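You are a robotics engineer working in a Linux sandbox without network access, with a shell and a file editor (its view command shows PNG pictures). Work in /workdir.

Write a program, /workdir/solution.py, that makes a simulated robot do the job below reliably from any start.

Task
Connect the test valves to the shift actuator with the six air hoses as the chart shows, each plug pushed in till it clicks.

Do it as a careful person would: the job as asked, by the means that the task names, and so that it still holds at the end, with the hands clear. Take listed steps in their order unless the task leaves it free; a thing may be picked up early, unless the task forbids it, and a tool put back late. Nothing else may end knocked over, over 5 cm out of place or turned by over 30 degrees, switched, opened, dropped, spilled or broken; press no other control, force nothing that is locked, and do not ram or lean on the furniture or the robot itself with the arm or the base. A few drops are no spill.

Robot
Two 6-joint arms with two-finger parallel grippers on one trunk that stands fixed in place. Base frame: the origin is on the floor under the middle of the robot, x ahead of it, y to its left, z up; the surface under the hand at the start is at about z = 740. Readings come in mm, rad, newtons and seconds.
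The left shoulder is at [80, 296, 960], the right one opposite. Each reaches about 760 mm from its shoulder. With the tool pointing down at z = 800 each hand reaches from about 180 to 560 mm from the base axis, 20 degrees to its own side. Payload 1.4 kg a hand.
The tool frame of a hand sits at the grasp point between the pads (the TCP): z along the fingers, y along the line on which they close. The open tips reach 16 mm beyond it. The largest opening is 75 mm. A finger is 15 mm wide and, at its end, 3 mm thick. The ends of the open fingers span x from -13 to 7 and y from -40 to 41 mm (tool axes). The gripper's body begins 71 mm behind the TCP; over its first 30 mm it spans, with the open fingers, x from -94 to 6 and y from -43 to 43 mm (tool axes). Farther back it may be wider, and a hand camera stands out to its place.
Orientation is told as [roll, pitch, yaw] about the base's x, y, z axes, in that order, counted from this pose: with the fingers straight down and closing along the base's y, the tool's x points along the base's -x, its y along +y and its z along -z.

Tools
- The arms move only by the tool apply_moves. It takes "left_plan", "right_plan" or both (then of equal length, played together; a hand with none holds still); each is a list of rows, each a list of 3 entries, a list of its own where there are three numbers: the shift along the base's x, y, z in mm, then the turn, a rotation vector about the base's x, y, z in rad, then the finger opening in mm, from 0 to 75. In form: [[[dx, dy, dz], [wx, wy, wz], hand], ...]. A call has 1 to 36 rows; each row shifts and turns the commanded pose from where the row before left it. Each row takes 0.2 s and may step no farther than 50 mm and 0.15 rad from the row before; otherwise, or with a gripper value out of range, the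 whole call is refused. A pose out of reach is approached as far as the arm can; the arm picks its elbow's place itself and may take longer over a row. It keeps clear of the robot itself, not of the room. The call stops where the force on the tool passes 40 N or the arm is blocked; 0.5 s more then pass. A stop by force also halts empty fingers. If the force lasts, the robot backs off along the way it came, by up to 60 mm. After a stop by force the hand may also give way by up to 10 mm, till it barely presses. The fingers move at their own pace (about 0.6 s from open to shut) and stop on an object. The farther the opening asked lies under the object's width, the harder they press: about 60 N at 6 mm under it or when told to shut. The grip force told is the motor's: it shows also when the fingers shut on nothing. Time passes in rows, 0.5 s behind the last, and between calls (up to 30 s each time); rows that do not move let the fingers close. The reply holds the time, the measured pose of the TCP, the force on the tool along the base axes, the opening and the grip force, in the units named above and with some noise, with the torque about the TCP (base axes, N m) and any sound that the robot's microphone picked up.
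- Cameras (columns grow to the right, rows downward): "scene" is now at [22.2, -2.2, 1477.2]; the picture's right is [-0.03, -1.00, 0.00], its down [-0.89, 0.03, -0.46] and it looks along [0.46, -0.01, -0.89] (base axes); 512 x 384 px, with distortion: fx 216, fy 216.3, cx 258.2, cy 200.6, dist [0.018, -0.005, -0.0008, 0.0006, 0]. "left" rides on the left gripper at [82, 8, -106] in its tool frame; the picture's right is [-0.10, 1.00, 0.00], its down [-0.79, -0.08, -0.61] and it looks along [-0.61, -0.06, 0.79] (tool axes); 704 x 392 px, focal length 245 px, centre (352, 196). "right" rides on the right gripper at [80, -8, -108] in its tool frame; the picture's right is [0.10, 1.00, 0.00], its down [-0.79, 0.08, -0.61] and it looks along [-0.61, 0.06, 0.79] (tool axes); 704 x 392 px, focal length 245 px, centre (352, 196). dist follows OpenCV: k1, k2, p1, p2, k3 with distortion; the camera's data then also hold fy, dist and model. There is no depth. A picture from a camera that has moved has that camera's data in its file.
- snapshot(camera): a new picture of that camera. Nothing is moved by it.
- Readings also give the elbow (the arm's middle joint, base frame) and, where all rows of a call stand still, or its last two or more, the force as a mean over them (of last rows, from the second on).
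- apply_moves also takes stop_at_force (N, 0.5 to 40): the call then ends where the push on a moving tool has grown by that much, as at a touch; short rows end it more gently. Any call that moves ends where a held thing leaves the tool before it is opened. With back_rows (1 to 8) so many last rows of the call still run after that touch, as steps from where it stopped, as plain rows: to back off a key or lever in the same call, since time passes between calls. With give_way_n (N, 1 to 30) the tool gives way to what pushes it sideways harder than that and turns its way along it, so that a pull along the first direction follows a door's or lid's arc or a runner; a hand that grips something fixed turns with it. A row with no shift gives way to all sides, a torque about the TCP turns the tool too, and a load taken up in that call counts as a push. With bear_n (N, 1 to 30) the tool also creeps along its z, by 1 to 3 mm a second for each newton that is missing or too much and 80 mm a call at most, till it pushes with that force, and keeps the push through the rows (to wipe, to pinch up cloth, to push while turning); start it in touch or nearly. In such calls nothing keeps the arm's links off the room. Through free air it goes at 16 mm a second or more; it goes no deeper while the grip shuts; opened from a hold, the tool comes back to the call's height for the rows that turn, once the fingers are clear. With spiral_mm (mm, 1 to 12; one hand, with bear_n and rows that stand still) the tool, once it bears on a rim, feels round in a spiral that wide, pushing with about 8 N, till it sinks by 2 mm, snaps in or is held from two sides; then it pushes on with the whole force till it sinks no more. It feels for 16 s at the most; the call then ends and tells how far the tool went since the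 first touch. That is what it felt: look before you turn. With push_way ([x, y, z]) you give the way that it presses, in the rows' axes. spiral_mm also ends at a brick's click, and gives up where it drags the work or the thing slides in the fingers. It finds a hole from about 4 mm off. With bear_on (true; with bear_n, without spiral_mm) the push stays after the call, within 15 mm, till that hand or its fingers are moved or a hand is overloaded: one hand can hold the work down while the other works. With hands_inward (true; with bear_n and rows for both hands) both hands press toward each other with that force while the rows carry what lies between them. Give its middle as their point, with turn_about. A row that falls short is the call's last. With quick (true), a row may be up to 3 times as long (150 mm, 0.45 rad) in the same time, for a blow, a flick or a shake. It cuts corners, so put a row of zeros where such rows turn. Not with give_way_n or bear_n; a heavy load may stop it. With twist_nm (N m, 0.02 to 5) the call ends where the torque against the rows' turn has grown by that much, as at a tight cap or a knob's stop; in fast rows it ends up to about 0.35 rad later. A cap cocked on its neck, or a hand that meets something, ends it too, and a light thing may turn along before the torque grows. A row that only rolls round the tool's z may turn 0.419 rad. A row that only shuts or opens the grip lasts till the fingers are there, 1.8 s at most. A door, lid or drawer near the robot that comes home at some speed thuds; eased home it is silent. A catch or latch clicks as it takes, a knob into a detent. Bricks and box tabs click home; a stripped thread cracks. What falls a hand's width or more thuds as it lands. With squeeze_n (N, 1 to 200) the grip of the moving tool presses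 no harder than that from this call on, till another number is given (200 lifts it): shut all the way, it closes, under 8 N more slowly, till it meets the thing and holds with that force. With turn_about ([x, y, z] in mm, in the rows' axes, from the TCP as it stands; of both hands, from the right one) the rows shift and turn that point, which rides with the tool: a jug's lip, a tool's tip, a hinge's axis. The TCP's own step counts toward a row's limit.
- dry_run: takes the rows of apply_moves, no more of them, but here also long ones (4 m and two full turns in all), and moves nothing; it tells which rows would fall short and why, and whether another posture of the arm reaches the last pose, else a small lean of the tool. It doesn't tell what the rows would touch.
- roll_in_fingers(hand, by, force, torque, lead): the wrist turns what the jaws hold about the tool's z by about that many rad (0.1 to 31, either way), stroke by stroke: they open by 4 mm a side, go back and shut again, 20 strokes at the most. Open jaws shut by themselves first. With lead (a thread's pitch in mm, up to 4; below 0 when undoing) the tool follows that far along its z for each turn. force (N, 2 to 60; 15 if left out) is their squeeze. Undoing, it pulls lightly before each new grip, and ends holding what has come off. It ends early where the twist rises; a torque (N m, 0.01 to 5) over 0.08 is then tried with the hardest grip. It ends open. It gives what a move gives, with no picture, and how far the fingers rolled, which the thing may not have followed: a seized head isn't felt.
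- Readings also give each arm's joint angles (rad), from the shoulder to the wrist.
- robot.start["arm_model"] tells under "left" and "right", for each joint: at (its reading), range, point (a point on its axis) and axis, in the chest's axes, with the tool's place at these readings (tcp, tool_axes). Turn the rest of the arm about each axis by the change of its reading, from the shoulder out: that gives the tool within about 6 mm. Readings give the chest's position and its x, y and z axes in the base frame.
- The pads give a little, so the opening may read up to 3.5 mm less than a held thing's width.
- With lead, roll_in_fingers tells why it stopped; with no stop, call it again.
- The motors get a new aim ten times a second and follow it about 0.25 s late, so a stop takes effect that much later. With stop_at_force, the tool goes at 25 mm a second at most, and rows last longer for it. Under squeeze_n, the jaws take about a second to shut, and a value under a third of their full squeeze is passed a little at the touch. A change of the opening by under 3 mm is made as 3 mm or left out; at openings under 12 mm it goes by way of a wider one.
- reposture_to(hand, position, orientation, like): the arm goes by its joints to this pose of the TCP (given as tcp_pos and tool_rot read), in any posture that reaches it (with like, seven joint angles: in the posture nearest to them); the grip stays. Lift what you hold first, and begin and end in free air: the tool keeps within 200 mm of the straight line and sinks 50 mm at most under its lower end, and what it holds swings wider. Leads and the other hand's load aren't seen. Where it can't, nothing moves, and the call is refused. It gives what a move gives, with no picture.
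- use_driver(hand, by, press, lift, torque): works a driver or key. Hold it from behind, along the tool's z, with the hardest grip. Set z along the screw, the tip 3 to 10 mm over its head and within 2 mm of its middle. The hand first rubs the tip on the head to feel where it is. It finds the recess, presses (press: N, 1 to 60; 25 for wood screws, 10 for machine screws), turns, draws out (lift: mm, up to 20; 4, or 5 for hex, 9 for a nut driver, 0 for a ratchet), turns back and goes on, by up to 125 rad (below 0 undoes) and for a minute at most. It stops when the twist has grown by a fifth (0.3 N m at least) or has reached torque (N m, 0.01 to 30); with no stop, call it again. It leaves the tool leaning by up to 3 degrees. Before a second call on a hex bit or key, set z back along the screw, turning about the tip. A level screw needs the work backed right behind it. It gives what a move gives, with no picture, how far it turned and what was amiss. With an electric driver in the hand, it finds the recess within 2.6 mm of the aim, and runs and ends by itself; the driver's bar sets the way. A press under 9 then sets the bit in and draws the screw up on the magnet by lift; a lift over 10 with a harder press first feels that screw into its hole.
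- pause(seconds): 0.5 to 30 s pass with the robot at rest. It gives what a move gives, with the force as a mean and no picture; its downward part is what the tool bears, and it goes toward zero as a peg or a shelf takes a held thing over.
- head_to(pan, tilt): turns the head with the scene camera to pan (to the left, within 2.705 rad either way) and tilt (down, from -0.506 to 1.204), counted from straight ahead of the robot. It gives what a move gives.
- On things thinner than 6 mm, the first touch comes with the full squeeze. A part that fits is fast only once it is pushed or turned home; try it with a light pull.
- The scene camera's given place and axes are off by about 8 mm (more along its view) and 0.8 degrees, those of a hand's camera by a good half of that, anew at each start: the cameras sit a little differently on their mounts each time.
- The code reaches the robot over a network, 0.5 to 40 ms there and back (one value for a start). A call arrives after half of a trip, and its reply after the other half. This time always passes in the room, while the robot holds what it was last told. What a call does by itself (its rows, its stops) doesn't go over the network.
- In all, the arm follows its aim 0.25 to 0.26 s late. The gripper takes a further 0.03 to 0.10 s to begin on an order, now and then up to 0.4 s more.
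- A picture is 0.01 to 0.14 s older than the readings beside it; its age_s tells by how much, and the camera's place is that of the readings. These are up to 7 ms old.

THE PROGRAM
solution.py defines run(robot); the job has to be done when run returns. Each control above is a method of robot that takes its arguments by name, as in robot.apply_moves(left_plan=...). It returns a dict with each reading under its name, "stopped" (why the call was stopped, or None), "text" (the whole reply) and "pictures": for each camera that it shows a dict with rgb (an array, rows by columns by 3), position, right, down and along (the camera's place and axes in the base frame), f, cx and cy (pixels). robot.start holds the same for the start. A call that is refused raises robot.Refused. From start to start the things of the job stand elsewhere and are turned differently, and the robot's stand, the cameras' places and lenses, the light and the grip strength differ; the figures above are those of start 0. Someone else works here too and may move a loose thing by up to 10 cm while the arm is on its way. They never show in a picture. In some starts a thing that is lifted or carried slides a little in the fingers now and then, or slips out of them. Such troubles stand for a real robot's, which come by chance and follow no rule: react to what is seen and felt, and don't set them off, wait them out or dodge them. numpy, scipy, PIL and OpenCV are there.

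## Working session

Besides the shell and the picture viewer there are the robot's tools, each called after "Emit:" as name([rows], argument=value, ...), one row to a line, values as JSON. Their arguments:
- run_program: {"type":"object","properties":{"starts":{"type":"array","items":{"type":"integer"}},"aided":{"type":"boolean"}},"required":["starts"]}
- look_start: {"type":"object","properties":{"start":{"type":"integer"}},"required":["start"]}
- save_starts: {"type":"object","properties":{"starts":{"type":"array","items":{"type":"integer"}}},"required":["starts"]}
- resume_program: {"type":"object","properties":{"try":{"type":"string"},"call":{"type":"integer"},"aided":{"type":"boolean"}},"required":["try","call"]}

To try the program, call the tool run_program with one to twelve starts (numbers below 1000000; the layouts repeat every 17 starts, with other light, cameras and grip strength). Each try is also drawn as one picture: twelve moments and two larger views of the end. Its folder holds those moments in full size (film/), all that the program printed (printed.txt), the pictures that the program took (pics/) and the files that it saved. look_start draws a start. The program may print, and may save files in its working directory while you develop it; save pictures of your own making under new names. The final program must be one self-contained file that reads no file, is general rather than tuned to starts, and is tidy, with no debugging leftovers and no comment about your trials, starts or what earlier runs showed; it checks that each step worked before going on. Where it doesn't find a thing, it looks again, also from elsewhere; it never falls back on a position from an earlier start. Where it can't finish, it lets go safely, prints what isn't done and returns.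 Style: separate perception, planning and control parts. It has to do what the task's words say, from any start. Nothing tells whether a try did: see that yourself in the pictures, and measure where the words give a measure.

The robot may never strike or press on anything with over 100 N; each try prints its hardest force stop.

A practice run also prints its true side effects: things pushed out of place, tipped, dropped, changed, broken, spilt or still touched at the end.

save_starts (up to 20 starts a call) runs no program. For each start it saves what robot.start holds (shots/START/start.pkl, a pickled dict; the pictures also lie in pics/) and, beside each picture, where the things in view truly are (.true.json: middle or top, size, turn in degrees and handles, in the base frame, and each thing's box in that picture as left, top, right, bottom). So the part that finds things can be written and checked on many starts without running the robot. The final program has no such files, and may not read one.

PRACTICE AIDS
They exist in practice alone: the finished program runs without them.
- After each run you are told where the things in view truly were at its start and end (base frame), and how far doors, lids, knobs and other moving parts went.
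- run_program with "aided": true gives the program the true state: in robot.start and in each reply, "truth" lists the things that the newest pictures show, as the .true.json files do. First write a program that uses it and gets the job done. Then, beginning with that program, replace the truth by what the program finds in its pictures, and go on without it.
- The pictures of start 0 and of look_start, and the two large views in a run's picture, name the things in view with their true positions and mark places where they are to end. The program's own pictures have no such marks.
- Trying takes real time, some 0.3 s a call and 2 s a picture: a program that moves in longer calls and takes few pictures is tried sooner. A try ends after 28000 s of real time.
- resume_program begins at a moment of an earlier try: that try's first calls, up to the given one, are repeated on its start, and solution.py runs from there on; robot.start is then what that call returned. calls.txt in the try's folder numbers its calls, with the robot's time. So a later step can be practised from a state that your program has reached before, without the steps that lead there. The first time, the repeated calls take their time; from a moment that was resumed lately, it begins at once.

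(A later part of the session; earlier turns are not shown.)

View /workdir/v/m.png

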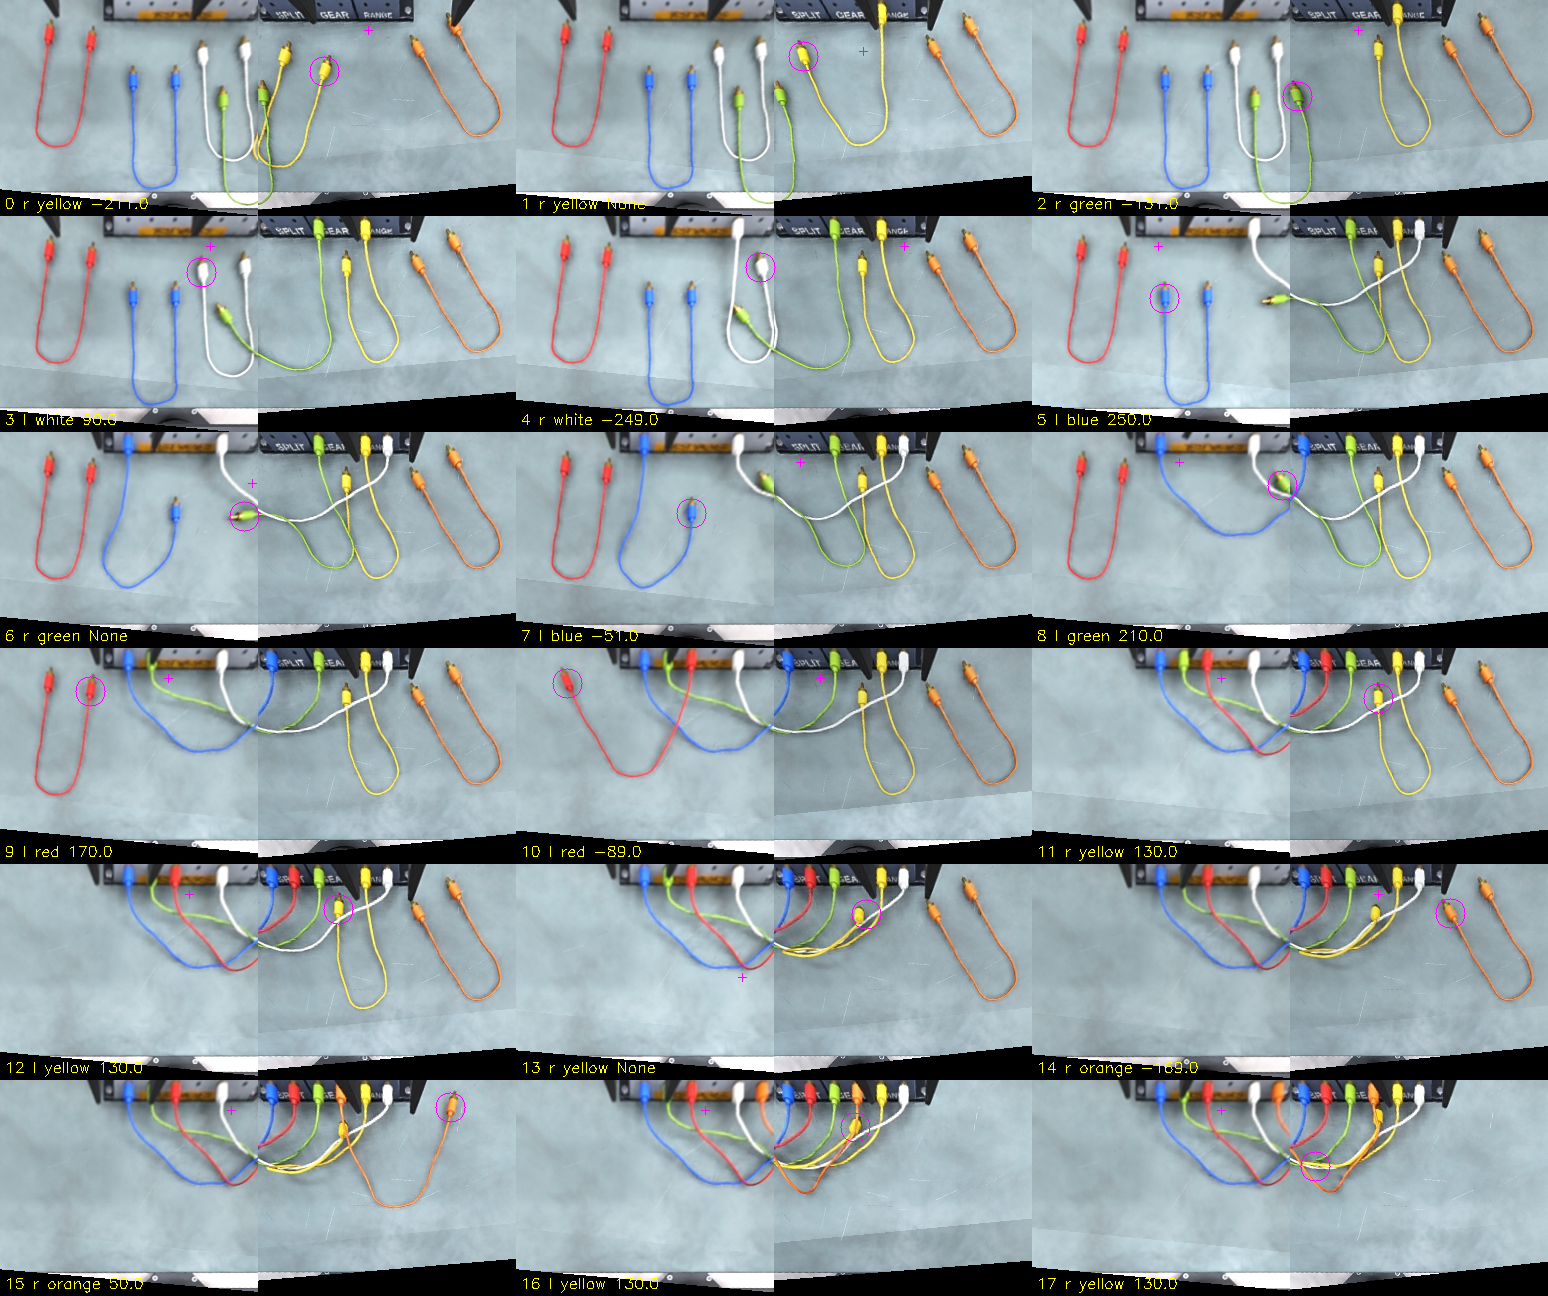

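View /workdir/v/n.png

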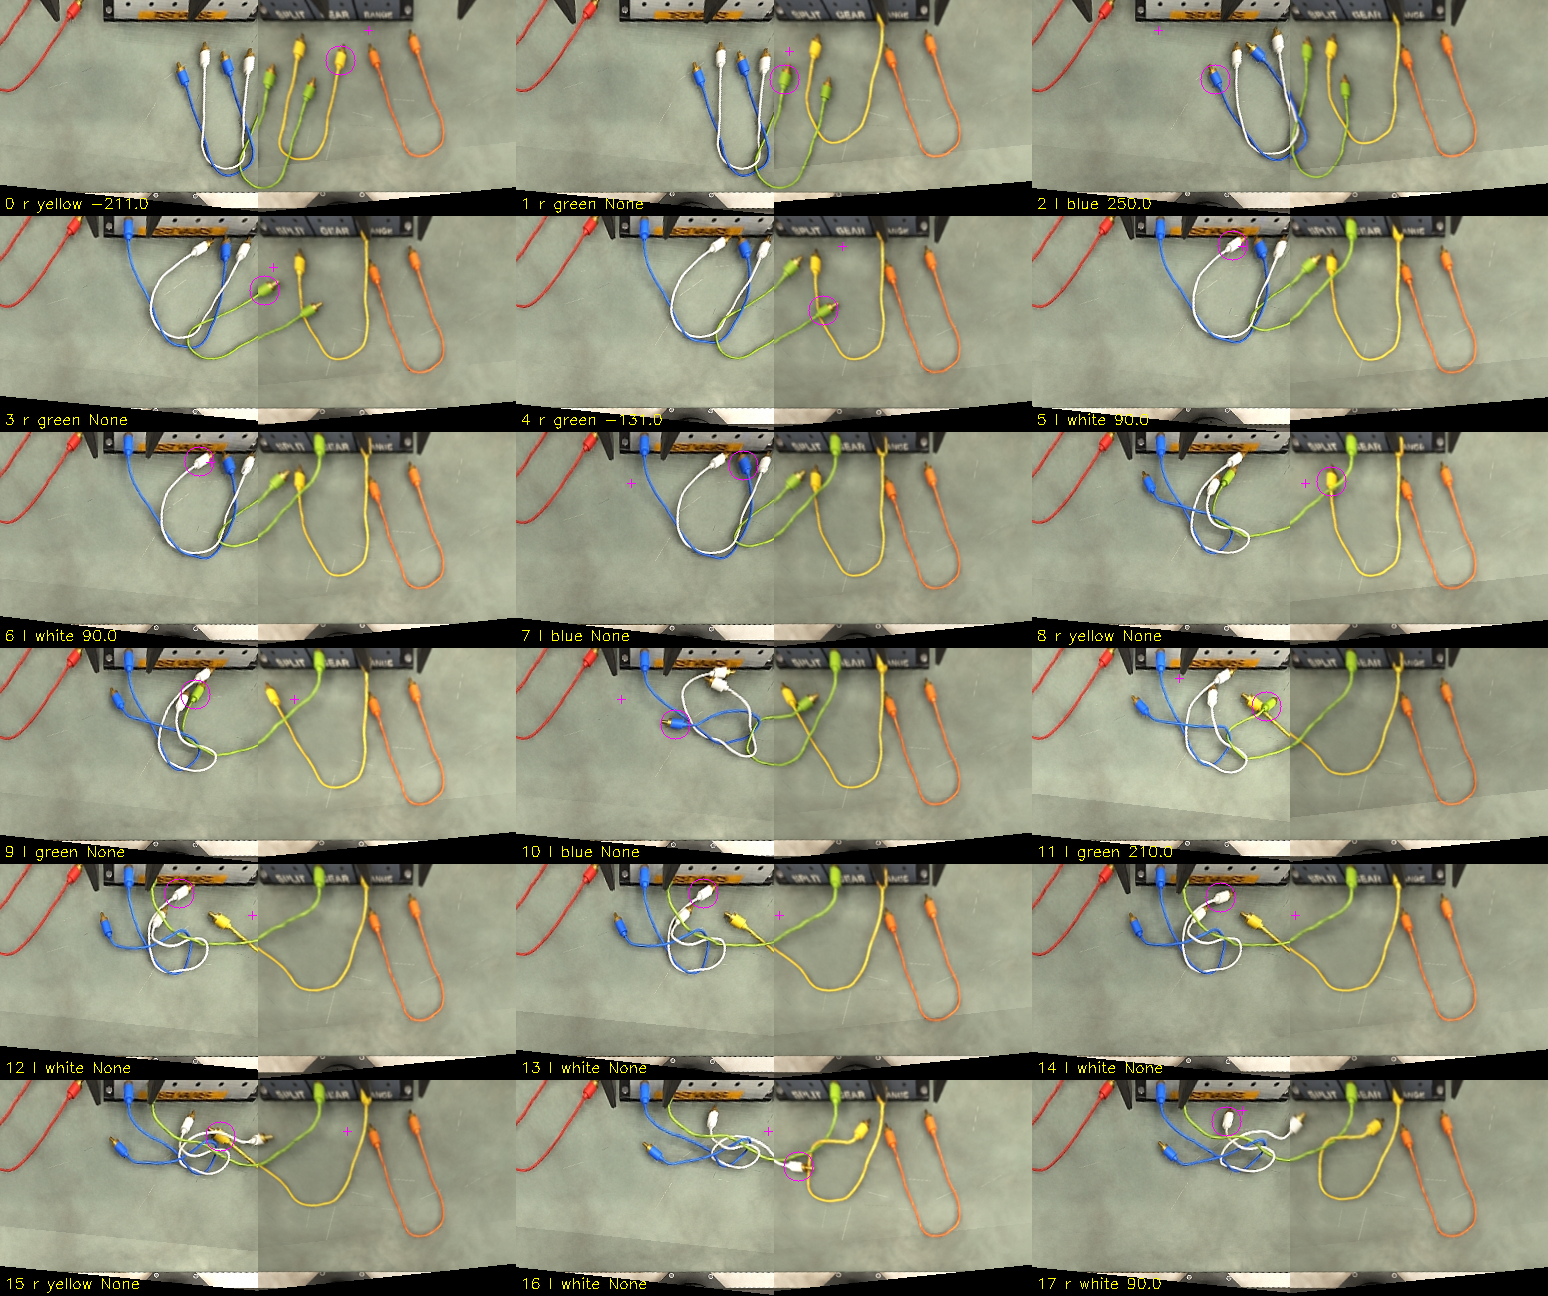

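```bash
cd /workdir && cat dev/pp.py; grep -n "STEP\|TROUBLE" runs/030_start14/notes.txt | sed -n 12,17p | cut -c1-150; awk '/STEP right yellow.*130.0/{f=1} f&&!/look|approach/' runs/030_start14/notes.txt | head -42 | cut -c1-230
```

```text
# pictures of a run by time: pp.py RUN t0 t1 ... (nearest snapshot to each time), crop in env C=x0,y0,x1,y1,zoom
import sys,glob,os,cv2,numpy as np
run=sys.argv[1]; d=f'/workdir/runs/{run}'
S=[l.split() for l in open(d+'/calls.txt') if 'snapshot' in l]
P=sorted((f for f in glob.glob(d+'/pics/*.png') if not os.path.basename(f).startswith('000')),key=lambda f:int(os.path.basename(f).split('_')[0]))
x0,y0,x1,y1,z=map(float,os.environ.get('C','152,0,552,260,1.3').split(',')); ims=[]
for t in sys.argv[2:]:
    i=int(np.argmin([abs(float(s[1])-float(t)) for s in S])); im=cv2.imread(P[i])[int(y0):int(y1),int(x0):int(x1)][::-1,::-1]
    im=cv2.resize(im,None,fx=z,fy=z,interpolation=cv2.INTER_CUBIC); cv2.putText(im,S[i][1]+' '+os.path.basename(P[i])[:-4],(4,16),0,.5,(0,255,255),1); ims.append(im)
n=int(os.environ.get('N',3))
while len(ims)%n: ims.append(ims[0]*0)
cv2.imwrite('/workdir/v/m.png',np.vstack([np.hstack(ims[i:i+n]) for i in range(0,len(ims),n)]))
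308: 580.8 STEP right yellow [ -55.1 -167.8] 130.00 [-17. 130.] (0.55, 0, False)
315: 600.0 TROUBLE stopped in row 16 (right hand): the arm was blocked; the commanded pose is now the measured one
322: 617.8 STEP left yellow [ -47.2 -153.3] 130.00 [-17. 130.] (0.55, -0.25, False)
401: 723.7 TROUBLE the plug did not go in
408: 743.6 STEP right yellow [ -56.2 -175.2] None [-175.   60.] (0.0, 0.5, False)
412: 768.2 TROUBLE something is in the fingers' way
 580.8 STEP right yellow [ -55.1 -167.8] 130.00 [-17. 130.] (0.55, 0, False)
 588.4 hover 0.93 cover None [] -0.00 [-2.7 -0.3 -0.3  0.   0.   0.1] [ 1.1  0.1 -1.  -0.   0.3 -0. ]
 591.4 near 0.95 [-0.   0.   0.4 -0.   0.   0. ] [ 1.1  0.2 -0.5 -0.   0.3 -0. ] tool [ 0.2  2.4 -1.6  0.4  0.6  0.2]
 594.9 down 0 [-0.6  1.4 -0.2 -0.2 -0.4  0. ]
 596.4 width 14.90
 600.0 TROUBLE stopped in row 16 (right hand): the arm was blocked; the commanded pose is now the measured one
 617.8 loose 0 [('orange', [-55, -305], 31, 0.83, None), ('orange', [-14, -373], 29, 0.82, None), ('yellow', [-47, -153], -4, 0.57, None)]
 617.8 plan 4.02 Yl130 Ol-169 Or50
 617.8 STEP left yellow [ -47.2 -153.3] 130.00 [-17. 130.] (0.55, -0.25, False)
 626.6 hover 0.48 cover None [(0, 0), (0, 11), (12, 0)] -1.00 [-1.3  0.4  1.   0.2  0.8 -1.2] [-0.5  0.5  0.5  0.2  1.  -0.8]
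 632.3 near 0.98 [ 0.1  0.5  1.   0.   0.2 -0.3] [-0.4  0.9  1.5  0.2  1.2 -1.2] tool [ 5.1 -1.1 -2.4 -0.3 -0.5  0.4]
 635.3 down 0 [-2.8 -2.1 -1.8  0.3 -0.2  0. ]
 643.4 down 0 [ 1.1 -5.1  1.2  1.  -0.3  0.3]
 644.7 width 14.90
 649.1 held 0.90 tip [-16.6 137.7  33.6] axis [ 1.1 -8.4] grip [-13.7   0.    8. ] [-6.3 -0.4  4.1  0.8  8.5 -1.9] F [-0.2 -0.3  2.2] 14.90 0 free [9.3 2.2 5.8] ADOPT
 651.9 held 0.78 tip [ -6.8 134.4  35.4] axis [-0.  -1.1] grip [-13.7  -0.2   7.7] [-6.9  0.8  3.4  0.4  9.1 -2. ] F [-3.1  0.8  1.1] 14.90 0 free [ 9.5 -1.8 -3. ] 
 654.4 held 0.83 tip [ -8.2 135.2  43.1] axis [ 0.3 10.8] grip [-10.3  -0.6  11.2] [-7.7  0.4  1.6  0.3 -2.8 -1.6] F [-3.9  1.9  0.5] 14.90 0 free [  8.9  -1.4 -11.7] ADOPT
 657.0 held 0.90 tip [  0.4 130.1  40.2] axis [ 0.8 -2. ] grip [-16.9   0.4  13.1] [-1.6  0.   0.7  0.3 -1.  -1.2] F [-6.1  1.   2.5] 14.90 0 free [9.7 6.2 1.8] ADOPT
 659.7 touch (0, 0) [ 0.  -0.2  0.1] [  0.3 130.4  40.3]
 661.1 held 0.88 tip [  0.4 130.1  40.1] axis [-0.2 -1.6] grip [-16.9   0.5  13.1] [-1.6  0.3  1.7  0.6 -0.3 -1.2] F [-17.8   2.2   6.2] 14.90 0 free [ 9.2  1.4 -1.2] 
 663.6 held 0.85 tip [ -1.  132.8  40.7] axis [1.  0.4] grip [-16.9   0.7  13.2] [-1.   0.4  1.5 -0.1 -0.4  0. ] F [-3.8  2.   1. ] 14.90 0 free [ 9.1 -0.3 -2.9] 
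 666.2 held 0.90 tip [ -7.  131.2  47.6] axis [-0.8  6.3] grip [-10.9   0.   13.2] [-5.8  0.7  2.2 -0.1 -6.3 -0.9] F [-4.8  1.   0.9] 14.90 0 free [ 8.7 -4.8 -5.7] ADOPT
 668.8 held 0.95 tip [ -1.2 129.   35.4] axis [ 0.4 -9.4] grip [-17.7   0.5  11.6] [-0.8  0.   1.3  0.5  2.5 -0.7] F [-4.1  1.1  0.6] 14.90 0 free [9.6 4.7 9.2] ADOPT
 675.3 touch (0, 0.6) [-0.1  5.2 -1. ] [ -0.9 133.6  33.5]
 676.6 held 0.95 tip [ -0.9 133.1  32.9] axis [-0.6 -2.3] grip [-17.6   0.6  11.9] [-0.8  0.5  1.1  0.6  2.3 -0.6] F [-14.2   1.1   0.8] 14.90 0 free [ 9.7  2.1 -3.7] 
 679.1 held 0.78 tip [ -1.  132.6  41.1] axis [0.3 0.1] grip [-17.7   0.7  11.6] [-1.  -0.4  1.6  0.2  2.9 -0.7] F [-4.5  0.7  0.9] 14.90 0 free [ 8.4 15.5 14.2] 
 681.6 held 0.91 tip [ -7.7 131.6  43.8] axis [-0.2  5.6] grip [-12.3   0.2  12.1] [-5.6  0.7  2.3 -0.2 -2.6 -0.2] F [-3.8  1.1  0.6] 14.90 0 free [ 8.9 -4.3 -5.1] ADOPT
 684.0 held 0.89 tip [  0.1 129.5  40.4] axis [-0.1 -1.1] grip [-16.6   0.3  13.2] [-1.9  0.7  1.7  0.1 -0.9 -1.1] F [-4.8  1.6  1.1] 14.90 0 free [9.5 4.  1.4] ADOPT
 686.4 touch (0, -1.0) [-0.2 -1.4 -0.5] [  0.2 129.9  40.4]
 687.7 held 0.90 tip [  0.3 129.2  40.4] axis [-0.8 -1.9] grip [-16.6   0.3  13.2] [-1.7 -0.3  0.9  0.6 -1.1 -0.8] F [-16.9   1.8   4. ] 14.90 0 free [ 9.4  0.9 -0. ] 
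 690.2 held 0.93 tip [ -5.9 133.6  44.6] axis [0.  2.2] grip [-11.7   0.   12.2] [-5.9  0.8  2.2  0.2 -3.2 -1. ] F [-4.2  1.4 -0.1] 14.90 0 free [ 8.9 -4.5 -2. ] ADOPT
 692.7 held 0.93 tip [ -0.  130.4  40.6] axis [ 0.7 -1.3] grip [-16.2   0.4  13.2] [-2.   0.2  0.9 -0.1 -1.7 -0.3] F [-3.7  0.9  0.8] 14.90 0 free [9.7 4.2 1.4] ADOPT
 695.3 touch (1.1, 0.5) [-0.3 -0.1 -0.6] [  0.2 131.   40.2]
 696.6 held 0.92 tip [  0.1 130.2  40.7] axis [-0.6 -1.9] grip [-16.2   0.4  13.1] [-1.9  0.6  1.2  0.6 -1.1 -0.6] F [-16.    1.2   4.5] 14.90 0 free [9.4 1.  0.7] 
 699.2 held 0.92 tip [ -2.6 131.9  45.5] axis [0.7 5.9] grip [-13.4   0.4  14.5] [-3.5 -0.3  1.3 -0.1 -5.9 -0.3] F [-4.3  1.6  1.2] 14.90 0 free [ 9.  -1.5 -5.4] ADOPT
 701.6 held 0.94 tip [ -1.1 128.   38.4] axis [-0.2 -6.8] grip [-18.5   0.5  13.2] [ 0.1  0.2  1.   0.4  0.8 -0.3] F [-4.2  1.2  0.4] 14.90 0 free [9.7 3.3 7.2] ADOPT
 704.4 held 0.88 tip [ -3.3 129.3  42.4] axis [0.7 2.8] grip [-17.9   0.9  14.6] [ 0.8 -0.1 -0.1 -0.4 -2.8  0.7] F [-3.8  0.8  0.5] 14.90 0 free [ 9.3  0.2 -3.2] ADOPT
 707.7 touch (-1.1, 0.5) [ 0.  -0.5  0.2] [  1.6 128.9  39.9]
 709.0 held 0.91 tip [  1.9 129.2  40.2] axis [-0.5 -1.5] grip [-17.9   0.7  14.6] [-0.1  0.3  0.3  0.5 -2.5  0.5] F [-15.4   2.8   3.3] 14.90 0 free [ 9.4 -0.3  1.3] 
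 711.6 held 0.83 tip [  8.8 130.3  34. ] axis [ -1.  -16.1] grip [-32.2   0.2   7.6] [11.1 -0.2 -1.7  0.3 14.3 -1. ] F [-4.4  0.9  0.8] 14.90 0 free [ 8.2 10.8 16.8] ADOPT
 714.9 held 0.82 tip [  2.7 127.1  42.1] axis [-0.7 -1. ] grip [-37.1  -0.    6.9] [15.4 -0.3  2.1 -0.4 15.  -1.7] F [-3.9  1.1  1.7] 14.90 0 free [8.1 4.7 1.2] ADOPT
 717.5 held 0.85 tip [  1.4 129.3  42.9] axis [-0.1  0. ] grip [-43.    0.2   7.5] [22.  -0.4  1.4 -0.  15.  -1.1] F [-3.1  1.3  1.3] 14.90 0 free [ 8.4  5.9 -0.1] ADOPT
```

```bash
cd /workdir && python dev/pp.py 030_start14 588 591 626 649 657 661 666 687 696; grep -n "apply_moves" runs/030_start14/calls.txt | awk '$2>596 && $2<604' | cut -c1-300 | head
```

```text
342:342 596.4 s apply_moves
343:343 600.0 s apply_moves
344:344 603.4 s apply_moves
```

View /workdir/v/m.png

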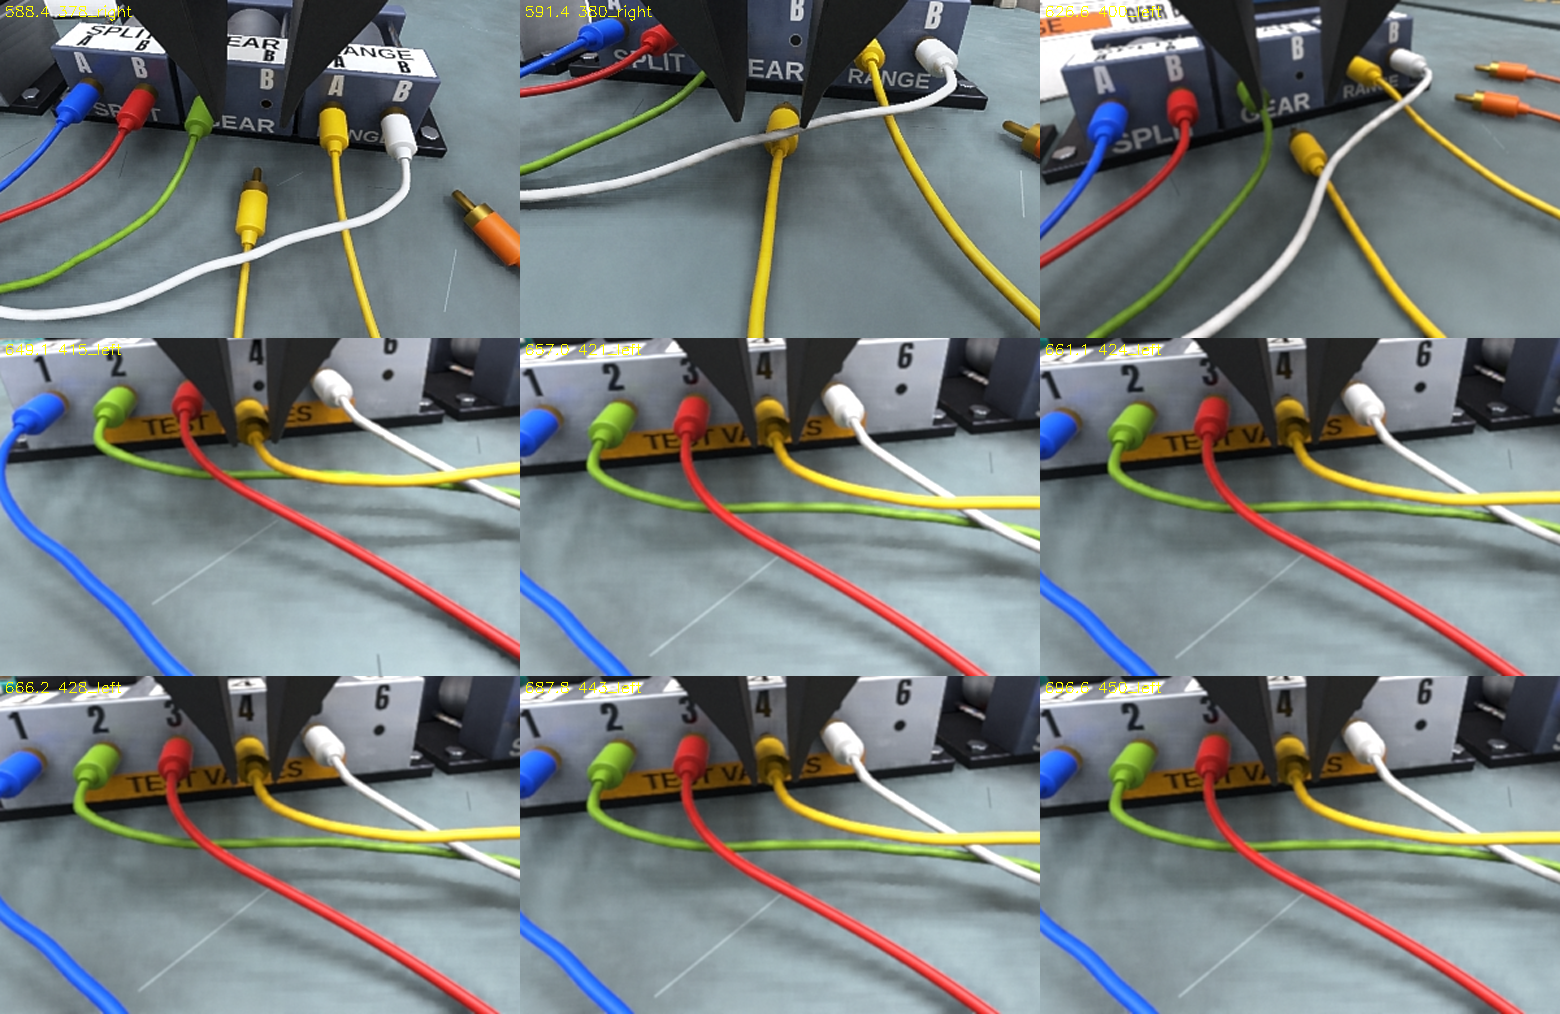

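```bash
cd /workdir && f(){ awk -v a=$2 -v b=$3 '$1>=a && $1<=b && !/look|approach|loose|plan/' runs/$1/notes.txt | sed -E 's/ +/ /g; s/axis/ax/; s/14\.[0-9]+ //' | cut -c1-165; }; grep -h "STEP\|TROUBLE" runs/030_start3/notes.txt | sed -n 10,11p | cut -c1-100;  grep -h "STEP\|TROUBLE" runs/030_start16/notes.txt | tail -3 | cut -c1-100; grep -h "STEP\|TROUBLE" runs/030_start8/notes.txt | sed -n '8,9p;15,18p' | cut -c1-100; awk '/STEP left blue.*-51.00/{f=1} f&&!/look|approach/' runs/030_start3/notes.txt | head -24 | sed -E 's/ +/ /g' | cut -c1-170
```

```text
 495.2 STEP left blue [-54.2 275.2] -51.00 [-17. -51.] (0.55, 0, False)
 579.0 TROUBLE the plug did not go in
 800.6 STEP right blue [-17. -51.] -51.00 [-17. -51.] (0.55, 0.0, False)
 864.2 TROUBLE the plug did not go in
 882.0 STEP left blue [-59.1 -54.7] -51.00 [-17. -51.] (0.55, 0, False)
 365.1 STEP left yellow [-48.6 -67.5] 130.00 [-17. 130.] (0.55, 0, False)
 449.0 TROUBLE stopped in row 4 (left hand): the force on the tool passed its limit at 56 N (the rea
 733.7 STEP left yellow [-48.4  70.9] 130.00 [-17. 130.] (0.55, 0, False)
 827.4 STEP right blue [-23. -51.] -51.00 [-17. -51.] (0.55, 0.0, False)
 942.1 STEP right blue [-23. -51.] -51.00 [-17. -51.] (0.55, 0.0, False)
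1050.9 STEP right blue [-23. -51.] -51.00 [-17. -51.] (0.55, 0.0, False)
 495.2 STEP left blue [-54.2 275.2] -51.00 [-17. -51.] (0.55, 0, False)
 503.2 hover 0.83 cover None [] 0.00 [-1.3 -4.6 0.2 -0.1 0.8 13.3] [ 1.2 0.5 -2.1 1.4 -7.1 1.4]
 506.6 near 0.87 [-0.3 1.5 0.5 -0.1 0.3 0.3] [-0.1 1.2 -1.2 1. -4.8 0.6] tool [-3.7 -2.4 -1.9 0.1 0.4 -0.6]
 510.0 down 0 [-1.9 -0.6 -0.9 0.2 -0.3 -0. ]
 511.3 width 14.80
 516.9 held 0.96 tip [-11.6 -47. 49.6] axis [0.2 0.5] grip [-5.9 -0.5 9.9] [-9.6 0.7 3.7 0.2 1.5 1.2] F [-4.6 5.7 0.7] 14.80 0 free [ 9.6 18.3 -6.7] 
 519.5 held 0.95 tip [ -8. -49. 41.3] axis [ 0.8 -0.2] grip [-5.9 0.1 9.6] [-9. 0.4 3.5 0.3 1.2 1.8] F [-6.1 4.5 -0.1] 14.80 0 free [ 9.5 15.4 -5.7] 
 522.0 held 0.90 tip [ -6.9 -49.5 42.9] axis [ 0.1 -0.5] grip [-5.9 0.1 9.6] [-8.9 0.1 3.4 0.8 1.5 2.1] F [-6.5 4.8 0.8] 14.80 0 free [ 9. 16.9 -6.4] 
 524.5 touch (0, 0) [ 0.3 -0.4 0.9] [ -5.7 -49.4 42.6]
 525.8 held 0.90 tip [ -1.3 -49.6 43. ] axis [-1.3 -1.6] grip [-5.9 0.1 9.5] [-9.3 0.6 3.9 1.5 1.5 1.7] F [-17.6 6.7 4.6] 14.80 0 free [ 9. 15.5 -5.1] 
 528.3 held 0.91 tip [ -1.6 -49.8 42.7] axis [-0.2 0.1] grip [-5.9 -0.2 9.5] [-8.6 0.9 4. -0.1 1.9 1.8] F [-5.1 5.4 1. ] 14.80 0 free [ 9.1 15. -4.5] 
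 530.8 held 0.92 tip [ -1.7 -49.8 42.8] axis [0.6 0.4] grip [-5.9 0. 9.5] [-8.7 0.8 3.9 -0.2 1.6 1.6] F [-5.2 4.8 -0.1] 14.80 0 free [ 9.2 14.6 -4.3] 
 533.3 held 0.92 tip [ -1.7 -49.9 42.7] axis [-0.3 0.3] grip [-5.9 -0.2 9.5] [-8.7 1. 3.9 -0. 1.7 1.7] F [-5.4 4.9 0.7] 14.80 0 free [ 9.2 15.3 -4.8] 
 535.1 touch (0, 0.6) [ 0.2 -1.4 0.9] [ -1.1 -49.5 42.4]
 536.5 held 0.90 tip [ -0.5 -49.7 43. ] axis [-0.7 -1.4] grip [-5.9 -0.1 9.5] [-8.5 0.3 3.7 1.5 1.4 1.3] F [-16.4 6.1 4.1] 14.80 0 free [ 9. 16.6 -6.2] 
 539.0 held 0.91 tip [ -0.9 -49.8 42.7] axis [0.6 0.3] grip [-5.9 -0.1 9.5] [-8.9 0.7 3.9 -0. 1.7 1.6] F [-6.5 5.5 1.7] 14.80 0 free [ 9.1 15.2 -5. ] 
 541.5 held 0.93 tip [ -1. -49.8 42.7] axis [0.7 0.7] grip [-5.9 -0.1 9.5] [-9. 0.7 3.9 -0.4 2.3 1.7] F [-5.3 5.9 1.2] 14.80 0 free [ 9.3 15.6 -5. ] 
 544.0 held 0.92 tip [ -1. -50.6 42.8] axis [-2.8 0.4] grip [-5.8 -1.3 9.5] [-9. 1.8 3.9 -0.1 1.6 -1.8] F [-6.8 5. 1.8] 14.80 0 free [ 9.2 15.1 -4.7] 
 547.1 touch (0, -1.0) [-0.2 -3.2 0.3] [ -0.3 -50.7 42.9]
 548.4 held 0.88 tip [ -0.2 -50.1 43. ] axis [ 1.7 -1.2] grip [-5.9 -0.2 9.5] [-9.2 -0.1 3.9 1.6 2.3 1.7] F [-17.4 8.6 5.3] 14.80 0 free [ 8.8 16.1 -5.7] 
 550.9 held 0.91 tip [ -0.4 -49.7 42.8] axis [0.7 0.1] grip [-5.9 -0.1 9.5] [-9.4 0.7 4.1 0. 1.9 1.7] F [-6.4 4.9 0.8] 14.80 0 free [ 9.1 14.7 -4.7] 
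 553.4 held 0.91 tip [ -0.6 -49.9 42.7] axis [-0.3 0.5] grip [-5.9 -0.4 9.5] [-8.6 0.9 4. -0.6 2.5 1.7] F [-3.8 4.3 1.5] 14.80 0 free [ 9.1 14.2 -4.4] 
 555.9 held 0.93 tip [ -0.8 -50.4 42.7] axis [-1.6 0.4] grip [-5.9 -0.9 9.6] [-8.8 1.3 3.8 -0.3 1.6 -0.6] F [-4.5 4. 0.8] 14.80 0 free [ 9.3 14.4 -4.4] 
 558.4 touch (1.1, 0.5) [-0.4 -1.8 -0.6] [ 0. -49.4 42.5]
```

```bash
cd /workdir && awk '/STEP right blue.*-51.00/{f=1} f&&!/look|approach/' runs/030_start16/notes.txt | head -22 | sed -E 's/ +/ /g' | cut -c1-170; echo; grep " home " runs/030_start8/notes.txt | head -6 | cut -c1-200;  awk '/STEP right blue.*-51.00/{f=1} f&&!/look|approach/' runs/030_start8/notes.txt | head -8 | sed -E 's/ +/ /g' | cut -c1-170
```

```text
 800.6 STEP right blue [-17. -51.] -51.00 [-17. -51.] (0.55, 0.0, False)
 807.0 hover 0.55 cover None [] 0.00 [1. 0. 0. 0. 0. 0.] [1. 0. 0. 0. 0. 0.]
 810.0 near 0.79 [-0. -0. 0. -0. -0.1 -0.9] [ 1. -0. 0. -0. -0.1 -0.9] tool [ 0.1 3. -0.6 0.7 0.4 1.2]
 812.3 down 0 [-0.8 -0.5 1. -0. -0.1 0.2]
 813.7 width 14.70
 813.7 held 0.79 tip [ 15.3 -51.3 39.8] axis [-0.7 0.1] grip [-7.9 -0.9 12.5] [ 1.3 0.1 -0.2 0. -0.1 -0.7] F [-6.2 -2.2 1.6] 14.70 0 free [ 8.3 -3.1 0.9] 
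 817.7 pushed 0.00 [-6.7 -3.1 1.8] 0
 817.7 held 0.79 tip [ 15.3 -51.1 39.7] axis [ 0. -0.7] grip [-7.9 -0.9 12.5] [ 1.3 -0.1 0.1 -0. 0.7 0. ] F [-6.7 -3.1 1.8] 14.70 0 free [ 8.3 -2.7 0.5] 
 820.4 pushed 0.04 [-1.5 -0.9 0.9] 0
 820.4 held 0.80 tip [ 15.1 -51.1 39.4] axis [ 0.2 -2.7] grip [-7.9 -0.9 12.6] [ 1.1 -0.2 -0.5 -0.6 0.7 0.2] F [-1.5 -0.9 0.9] 14.70 0 free [ 8.4 -3.4 1.6] 
 822.9 pushed -0.04 [-1.7 -1.3 -1.5] 0
 822.9 held 0.79 tip [ 15.2 -51.2 39.9] axis [-0.1 1. ] grip [-7.8 -0.9 12.6] [ 1.2 -0.1 -0.4 0.7 0. -0. ] F [-1.7 -1.3 -1.5] 14.70 0 free [ 8.4 -2.6 0.4] 
 827.0 held 0.85 tip [ 11.4 -51.6 40.8] axis [-1.4 2. ] grip [-4.8 -0.6 11.6] [-1.5 0. 1.4 2. 1.9 -0.3] F [10.5 2.5 -1.2] 14.70 0 free [ 8.6 -3.3 0.9] ADOPT
 831.2 pushed 0.00 [ 0.3 -0.5 -0.3] 0
 831.2 held 0.84 tip [ 11.8 -51.5 40.7] axis [-0.3 -0.4] grip [-4.9 -0.7 11.6] [-2.2 -0.3 1.1 -0.1 1.4 -0.3] F [ 0.3 -0.5 -0.3] 14.70 0 free [ 8.5 -0.1 0.6] 
 835.0 pushed 0.04 [-2.1 -2.1 -0.3] 0
 835.0 held 0.82 tip [ 12. -51.3 40.6] axis [ 0.1 -2.7] grip [-4.9 -0.7 11.5] [-2. -0.3 1.7 -0.7 0.7 0.1] F [-2.1 -2.1 -0.3] 14.70 0 free [8.4 0.5 0.2] 
 839.0 pushed -0.04 [ 5.4 1.2 -3.5] 0
 839.0 held 0.84 tip [ 11.8 -51.6 40.9] axis [-0.4 1.5] grip [-4.8 -0.7 11.6] [-2.2 -0.4 1.6 0.1 1.5 -0.4] F [ 5.4 1.2 -3.5] 14.70 0 free [ 8.4 -0.1 0.7] 
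 843.2 held 0.84 tip [ 11. -51.6 41.2] axis [-1.4 3.4] grip [-4.8 -0.7 11.8] [-1.9 0. 1.1 1.4 0.6 -0.3] F [16.4 4.4 -4. ] 14.70 0 free [ 8.4 -0.9 1.5] 
 847.1 pushed 0.00 [ 3.8 0.4 -5.8] 0
 847.1 held 0.78 tip [ 9.6 -51.5 40.1] axis [ 0.1 -5.7] grip [-5. -0.5 11.3] [-3.3 -0.6 1.5 0. 1.7 0.1] F [ 3.8 0.4 -5.8] 14.70 0 free [ 8. -1. 5.9] ADOPT

 785.3 home [(250, 0.61, 1), None, (210, 0.75, 1), (-131, 0.68, 1), (170, 0.71, 1), (-89, 0.63, 1), (130, 0.75, 1), (-211, 0.51, 0), (90, 0.64, -2), (-249, 0.41, 0), (50, 0.7, 1), (-169, 0.67, 1)]
 785.3 home [(250, 0.74, 1), (-51, 0.36, -6), (210, 0.78, 1), (-131, 0.68, 0), (170, 0.81, 1), (-89, 0.69, 0), (130, 0.61, 1), (-211, 0.81, 1), (90, 0.56, -1), (-249, 0.63, 1), (50, 0.71, 1), (-169, 0
 790.6 home [(250, 0.45, 0), None, (210, 0.6, 1), (-131, 0.62, 0), (170, 0.61, 0), (-89, 0.62, 1), (130, 0.68, 1), (-211, 0.51, 0), (90, 0.55, -1), (-249, 0.38, -1), (50, 0.61, 1), (-169, 0.64, 1)]
 790.6 home [(250, 0.68, 1), None, (210, 0.74, 1), (-131, 0.6, 1), (170, 0.72, 1), (-89, 0.59, 1), (130, 0.69, 0), (-211, 0.75, 0), (90, 0.64, -1), (-249, 0.58, 0), (50, 0.64, 1), (-169, 0.63, 1)]
 796.4 home [None, None, (210, 0.38, 1), (-131, 0.5, 0), (170, 0.48, -1), (-89, 0.5, 0), (130, 0.59, 1), (-211, 0.53, -1), (90, 0.41, -3), None, (50, 0.47, 1), (-169, 0.49, 1)]
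 796.4 home [(250, 0.55, 1), None, (210, 0.59, 1), (-131, 0.45, -2), (170, 0.6, 1), (-89, 0.45, -1), (130, 0.69, 1), (-211, 0.59, 1), (90, 0.53, -1), (-249, 0.62, 0), (50, 0.54, 1), (-169, 0.5, -1)]
 827.4 STEP right blue [-23. -51.] -51.00 [-17. -51.] (0.55, 0.0, False)
 833.7 hover 0.60 cover None [] 0.00 [7. 0. 0. 0. 0. 0.] [1. 0. 0. 0. 0. 0.]
 836.7 near 0.90 [-0. -0.1 0. -0. -0.2 -0.7] [ 1. -0.1 0. -0. -0.2 -0.7] tool [-0.2 3.7 0.9 1.1 0.2 1. ]
 840.1 down 0 [ 0.9 0.6 -0.5 0. 0.4 -0.3]
 841.5 width 14.80
 841.5 held 0.81 tip [ 16.7 -51. 39.4] axis [0.5 0.2] grip [-10.6 -0.4 13.4] [ 2.7 -0.1 -0.7 -0.1 -0.2 -0.5] F [-4. -2.8 1. ] 14.80 0 free [ 8.6 -3.4 -0. ] 
 845.5 pushed 0.00 [-5.3 -2.5 1. ] 0
 845.5 held 0.83 tip [ 16.8 -51.1 39.2] axis [-0.2 -0.5] grip [-10.6 -0.4 13.4] [ 2.8 0. -0.7 -0.4 -0.5 -0.1] F [-5.3 -2.5 1. ] 14.70 0 free [ 8.8 -2.9 -0.3] 
```

```bash
cd /workdir && grep -l spiral dev/*.py dev/src_0*/* 2>/dev/null; grep -il "spiral" runs/*/printed.txt runs/*/calls.txt runs/*/notes.txt 2>/dev/null | head; cat dev/mkheld2.py dev/ins.py; python dev/ins.py 029 030 | tail -30 | cut -c1-200
```

```text
# in-hand sequences with pick-time prior and truth
exec(open('/workdir/dev/base.py').read()); import re
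arr=lambda l:[np.array(x.split(),float) for x in re.findall(r'\[([-\d. e+]+)\]',l)]
seqs=[]
for run in sys.argv[1:]:
    st,log=read_log(run); steps=iter([l for l in log if l[0]=='step']); cur=None
    for line in open(f'runs/{run}/notes.txt'):
        p=line.split()
        if len(p)<2: continue
        if p[1]=='STEP': s=next(steps); cur=None; looks=[]
        if p[1]=='look': last=log[int(p[2])-1]
        if p[1]=='down' and s[4] is not None:
            plug=s[3]; tool=nudged(plug@GRASPS[0],arr(line)[0]/DEG); cur=dict(run=run,t=p[0],col=s[2],hand=s[1],sock=s[4],prior=Hand._centred(inverse(tool)@plug),looks=[]); seqs.append(cur)
        if p[1]=='held' and cur:
            tool=last[6]@inverse(last[7]); T=true_plugs(last[2].get('truth'),cur['col']); true=min(T,key=lambda t:apart(t,tool)) if T else None
            cur['looks'].append(dict(l=last,tool=tool,true=true if T and apart(true,tool)<40 else None))
seqs=[s for s in seqs if s['looks']]; 
for s in seqs: s['looks']=s['looks'][:8]
pickle.dump(seqs,open('dev/held2.pkl','wb'))
for s in seqs:
    e=[step_between(k['true'],k['tool']@s['prior'])*DEG for k in s['looks'] if k['true'] is not None]
    if e: print(s['run'][4:],s['t'],s['col'],e[0][[0,1,2,4,5]],np.mean(e[1:3],0)[[0,1,2,4,5]],e[-1][[0,1,2,4,5]])
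# per insertion: touches, pushes, outcome; prints only those that were not right at once (or all with -a)
import sys,glob,re
n=good=0
for f in sorted(sum((glob.glob(f'/workdir/runs/{p}*/notes.txt') for p in sys.argv[1:] if p!='-a'),[])):
    for blk in open(f).read().split(' STEP ')[1:]:
        L=blk.split('\n'); head=L[0]; t=[l for l in L if ' touch ' in l]; p=[l for l in L if ' pushed ' in l]; tr=[l[15:60] for l in L if 'TROUBLE' in l and 'no reach' not in l]
        if ' None ' in head and not tr: continue
        n+=1; ok=len(t)==1 and len(p)==1 and not tr; good+=ok
        if not ok or '-a' in sys.argv: print(f.split('/')[-2][:3],f.split('/')[-2][9:],L[1][:6],re.sub(r'\s+',' ',head)[:75],'| touch',len(t),'push',len(p),tr)
print(good,'of',n,'at once')
030 15  101.8 right yellow [ -74.5 -156.2] -211.00 [ -17. -211.] (0.55, 0, False) | touch 2 push 1 []
030 15  316.8 left white [-16.4 108.9] 90.00 [-17. 90.] (0.55, 0, False) | touch 0 push 0 ["something is in the fingers' way"]
030 15  347.8 left white [-15.3 110.8] 90.00 [-17. 90.] (0.55, 0, False) | touch 0 push 0 ["something is in the fingers' way"]
030 15  590.1 left white [-16.1 148. ] None [-58. 10.] (0.55, 0.0, False) | touch 0 push 0 ['the fingers did not close on the plug alone']
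030 15  634.7 left white [-16.3 133.2] None [-58. -10.] (0.55, 0.0, False) | touch 0 push 0 ['stopped in row 2 (left hand): the force on th']
030 15  818.6 right white [-38.2 119.6] 90.00 [-17. 90.] (0.55, 0.25, False) | touch 0 push 0 ['the plug has slipped in the fingers']
030 15  860.1 left red [ 19.1 350.2] 170.00 [-17. 170.] (0.55, 0, False) | touch 3 push 9 ['the plug did not go in']
030 15  976.6 left white [-38.9 118.1] 90.00 [-17. 90.] (0.55, 0, False) | touch 1 push 3 []
030 15 1040.3 left yellow [ -49.7 -158.8] 130.00 [-17. 130.] (0.55, 0, False) | touch 0 push 0 ['the plug has slipped in the fingers']
030 15 1093.3 right yellow [ -51.7 -147.4] 130.00 [-17. 130.] (0.55, 0, False) | touch 0 push 0 ['the fingers did not close on the plug alone']
030 16  479.7 left green [-18.1 41.6] 210.00 [-17. 210.] (0.55, 0, False) | touch 0 push 0 ["something is in the fingers' way"]
030 16  628.9 left green [-19.5 39.9] 210.00 [-17. 210.] (0.55, 0, False) | touch 0 push 0 ['the plug has slipped in the fingers']
030 16  807.0 right blue [-17. -51.] -51.00 [-17. -51.] (0.55, 0.0, False) | touch 0 push 9 ['the plug did not go in']
030 3  124.7 left blue [-114. 141.6] 250.00 [-17. 250.] (0.55, 0, False) | touch 2 push 1 []
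030 3  503.2 left blue [-54.2 275.2] -51.00 [-17. -51.] (0.55, 0, False) | touch 6 push 0 ['the plug did not go in']
030 3  775.9 left blue [-41.3 273. ] -51.00 [-17. -51.] (0.55, 0, False) | touch 0 push 0 ["something is in the fingers' way"]
030 3  802.8 left blue [-40.7 269.6] None [-58. -10.] (0.55, 0.0, False) | touch 0 push 0 ["something is in the fingers' way"]
030 3  830.2 left blue [-37.2 275. ] None [-58. -10.] (0.55, 0.0, False) | touch 0 push 0 ["something is in the fingers' way"]
030 3  856.9 left blue [-33.8 279.7] None [-58. -10.] (0.55, 0.0, False) | touch 0 push 0 ['stopped in row 1 (left hand): the force on th']
030 8  375.3 left yellow [-48.6 -67.5] 130.00 [-17. 130.] (0.55, 0, False) | touch 4 push 3 ['stopped in row 4 (left hand): the force on th']
030 8  608.5 right orange [ -82.6 -103.9] 50.00 [-17. 50.] (0.55, 0, False) | touch 4 push 2 []
030 8  833.7 right blue [-23. -51.] -51.00 [-17. -51.] (0.55, 0.0, False) | touch 1 push 7 []
030 8  948.4 right blue [-23. -51.] -51.00 [-17. -51.] (0.55, 0.0, False) | touch 1 push 7 []
030 8 1057.5 right blue [-23. -51.] -51.00 [-17. -51.] (0.55, 0.0, False) | touch 1 push 7 []
030 8 1171.7 right blue [-23. -51.] -51.00 [-17. -51.] (0.55, 0.0, False) | touch 1 push 7 []
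030 8 1285.1 right blue [-23. -51.] -51.00 [-17. -51.] (0.55, 0.0, False) | touch 1 push 7 []
030 8 1397.2 right blue [-23. -51.] -51.00 [-17. -51.] (0.55, 0.0, False) | touch 1 push 7 []
030 8 1511.9 right blue [-23. -51.] -51.00 [-17. -51.] (0.55, 0.0, False) | touch 1 push 7 []
030 8 1623.8 right blue [-23. -51.] -51.00 [-17. -51.] (0.55, 0.0, False) | touch 1 push 7 []
166 of 262 at once
```

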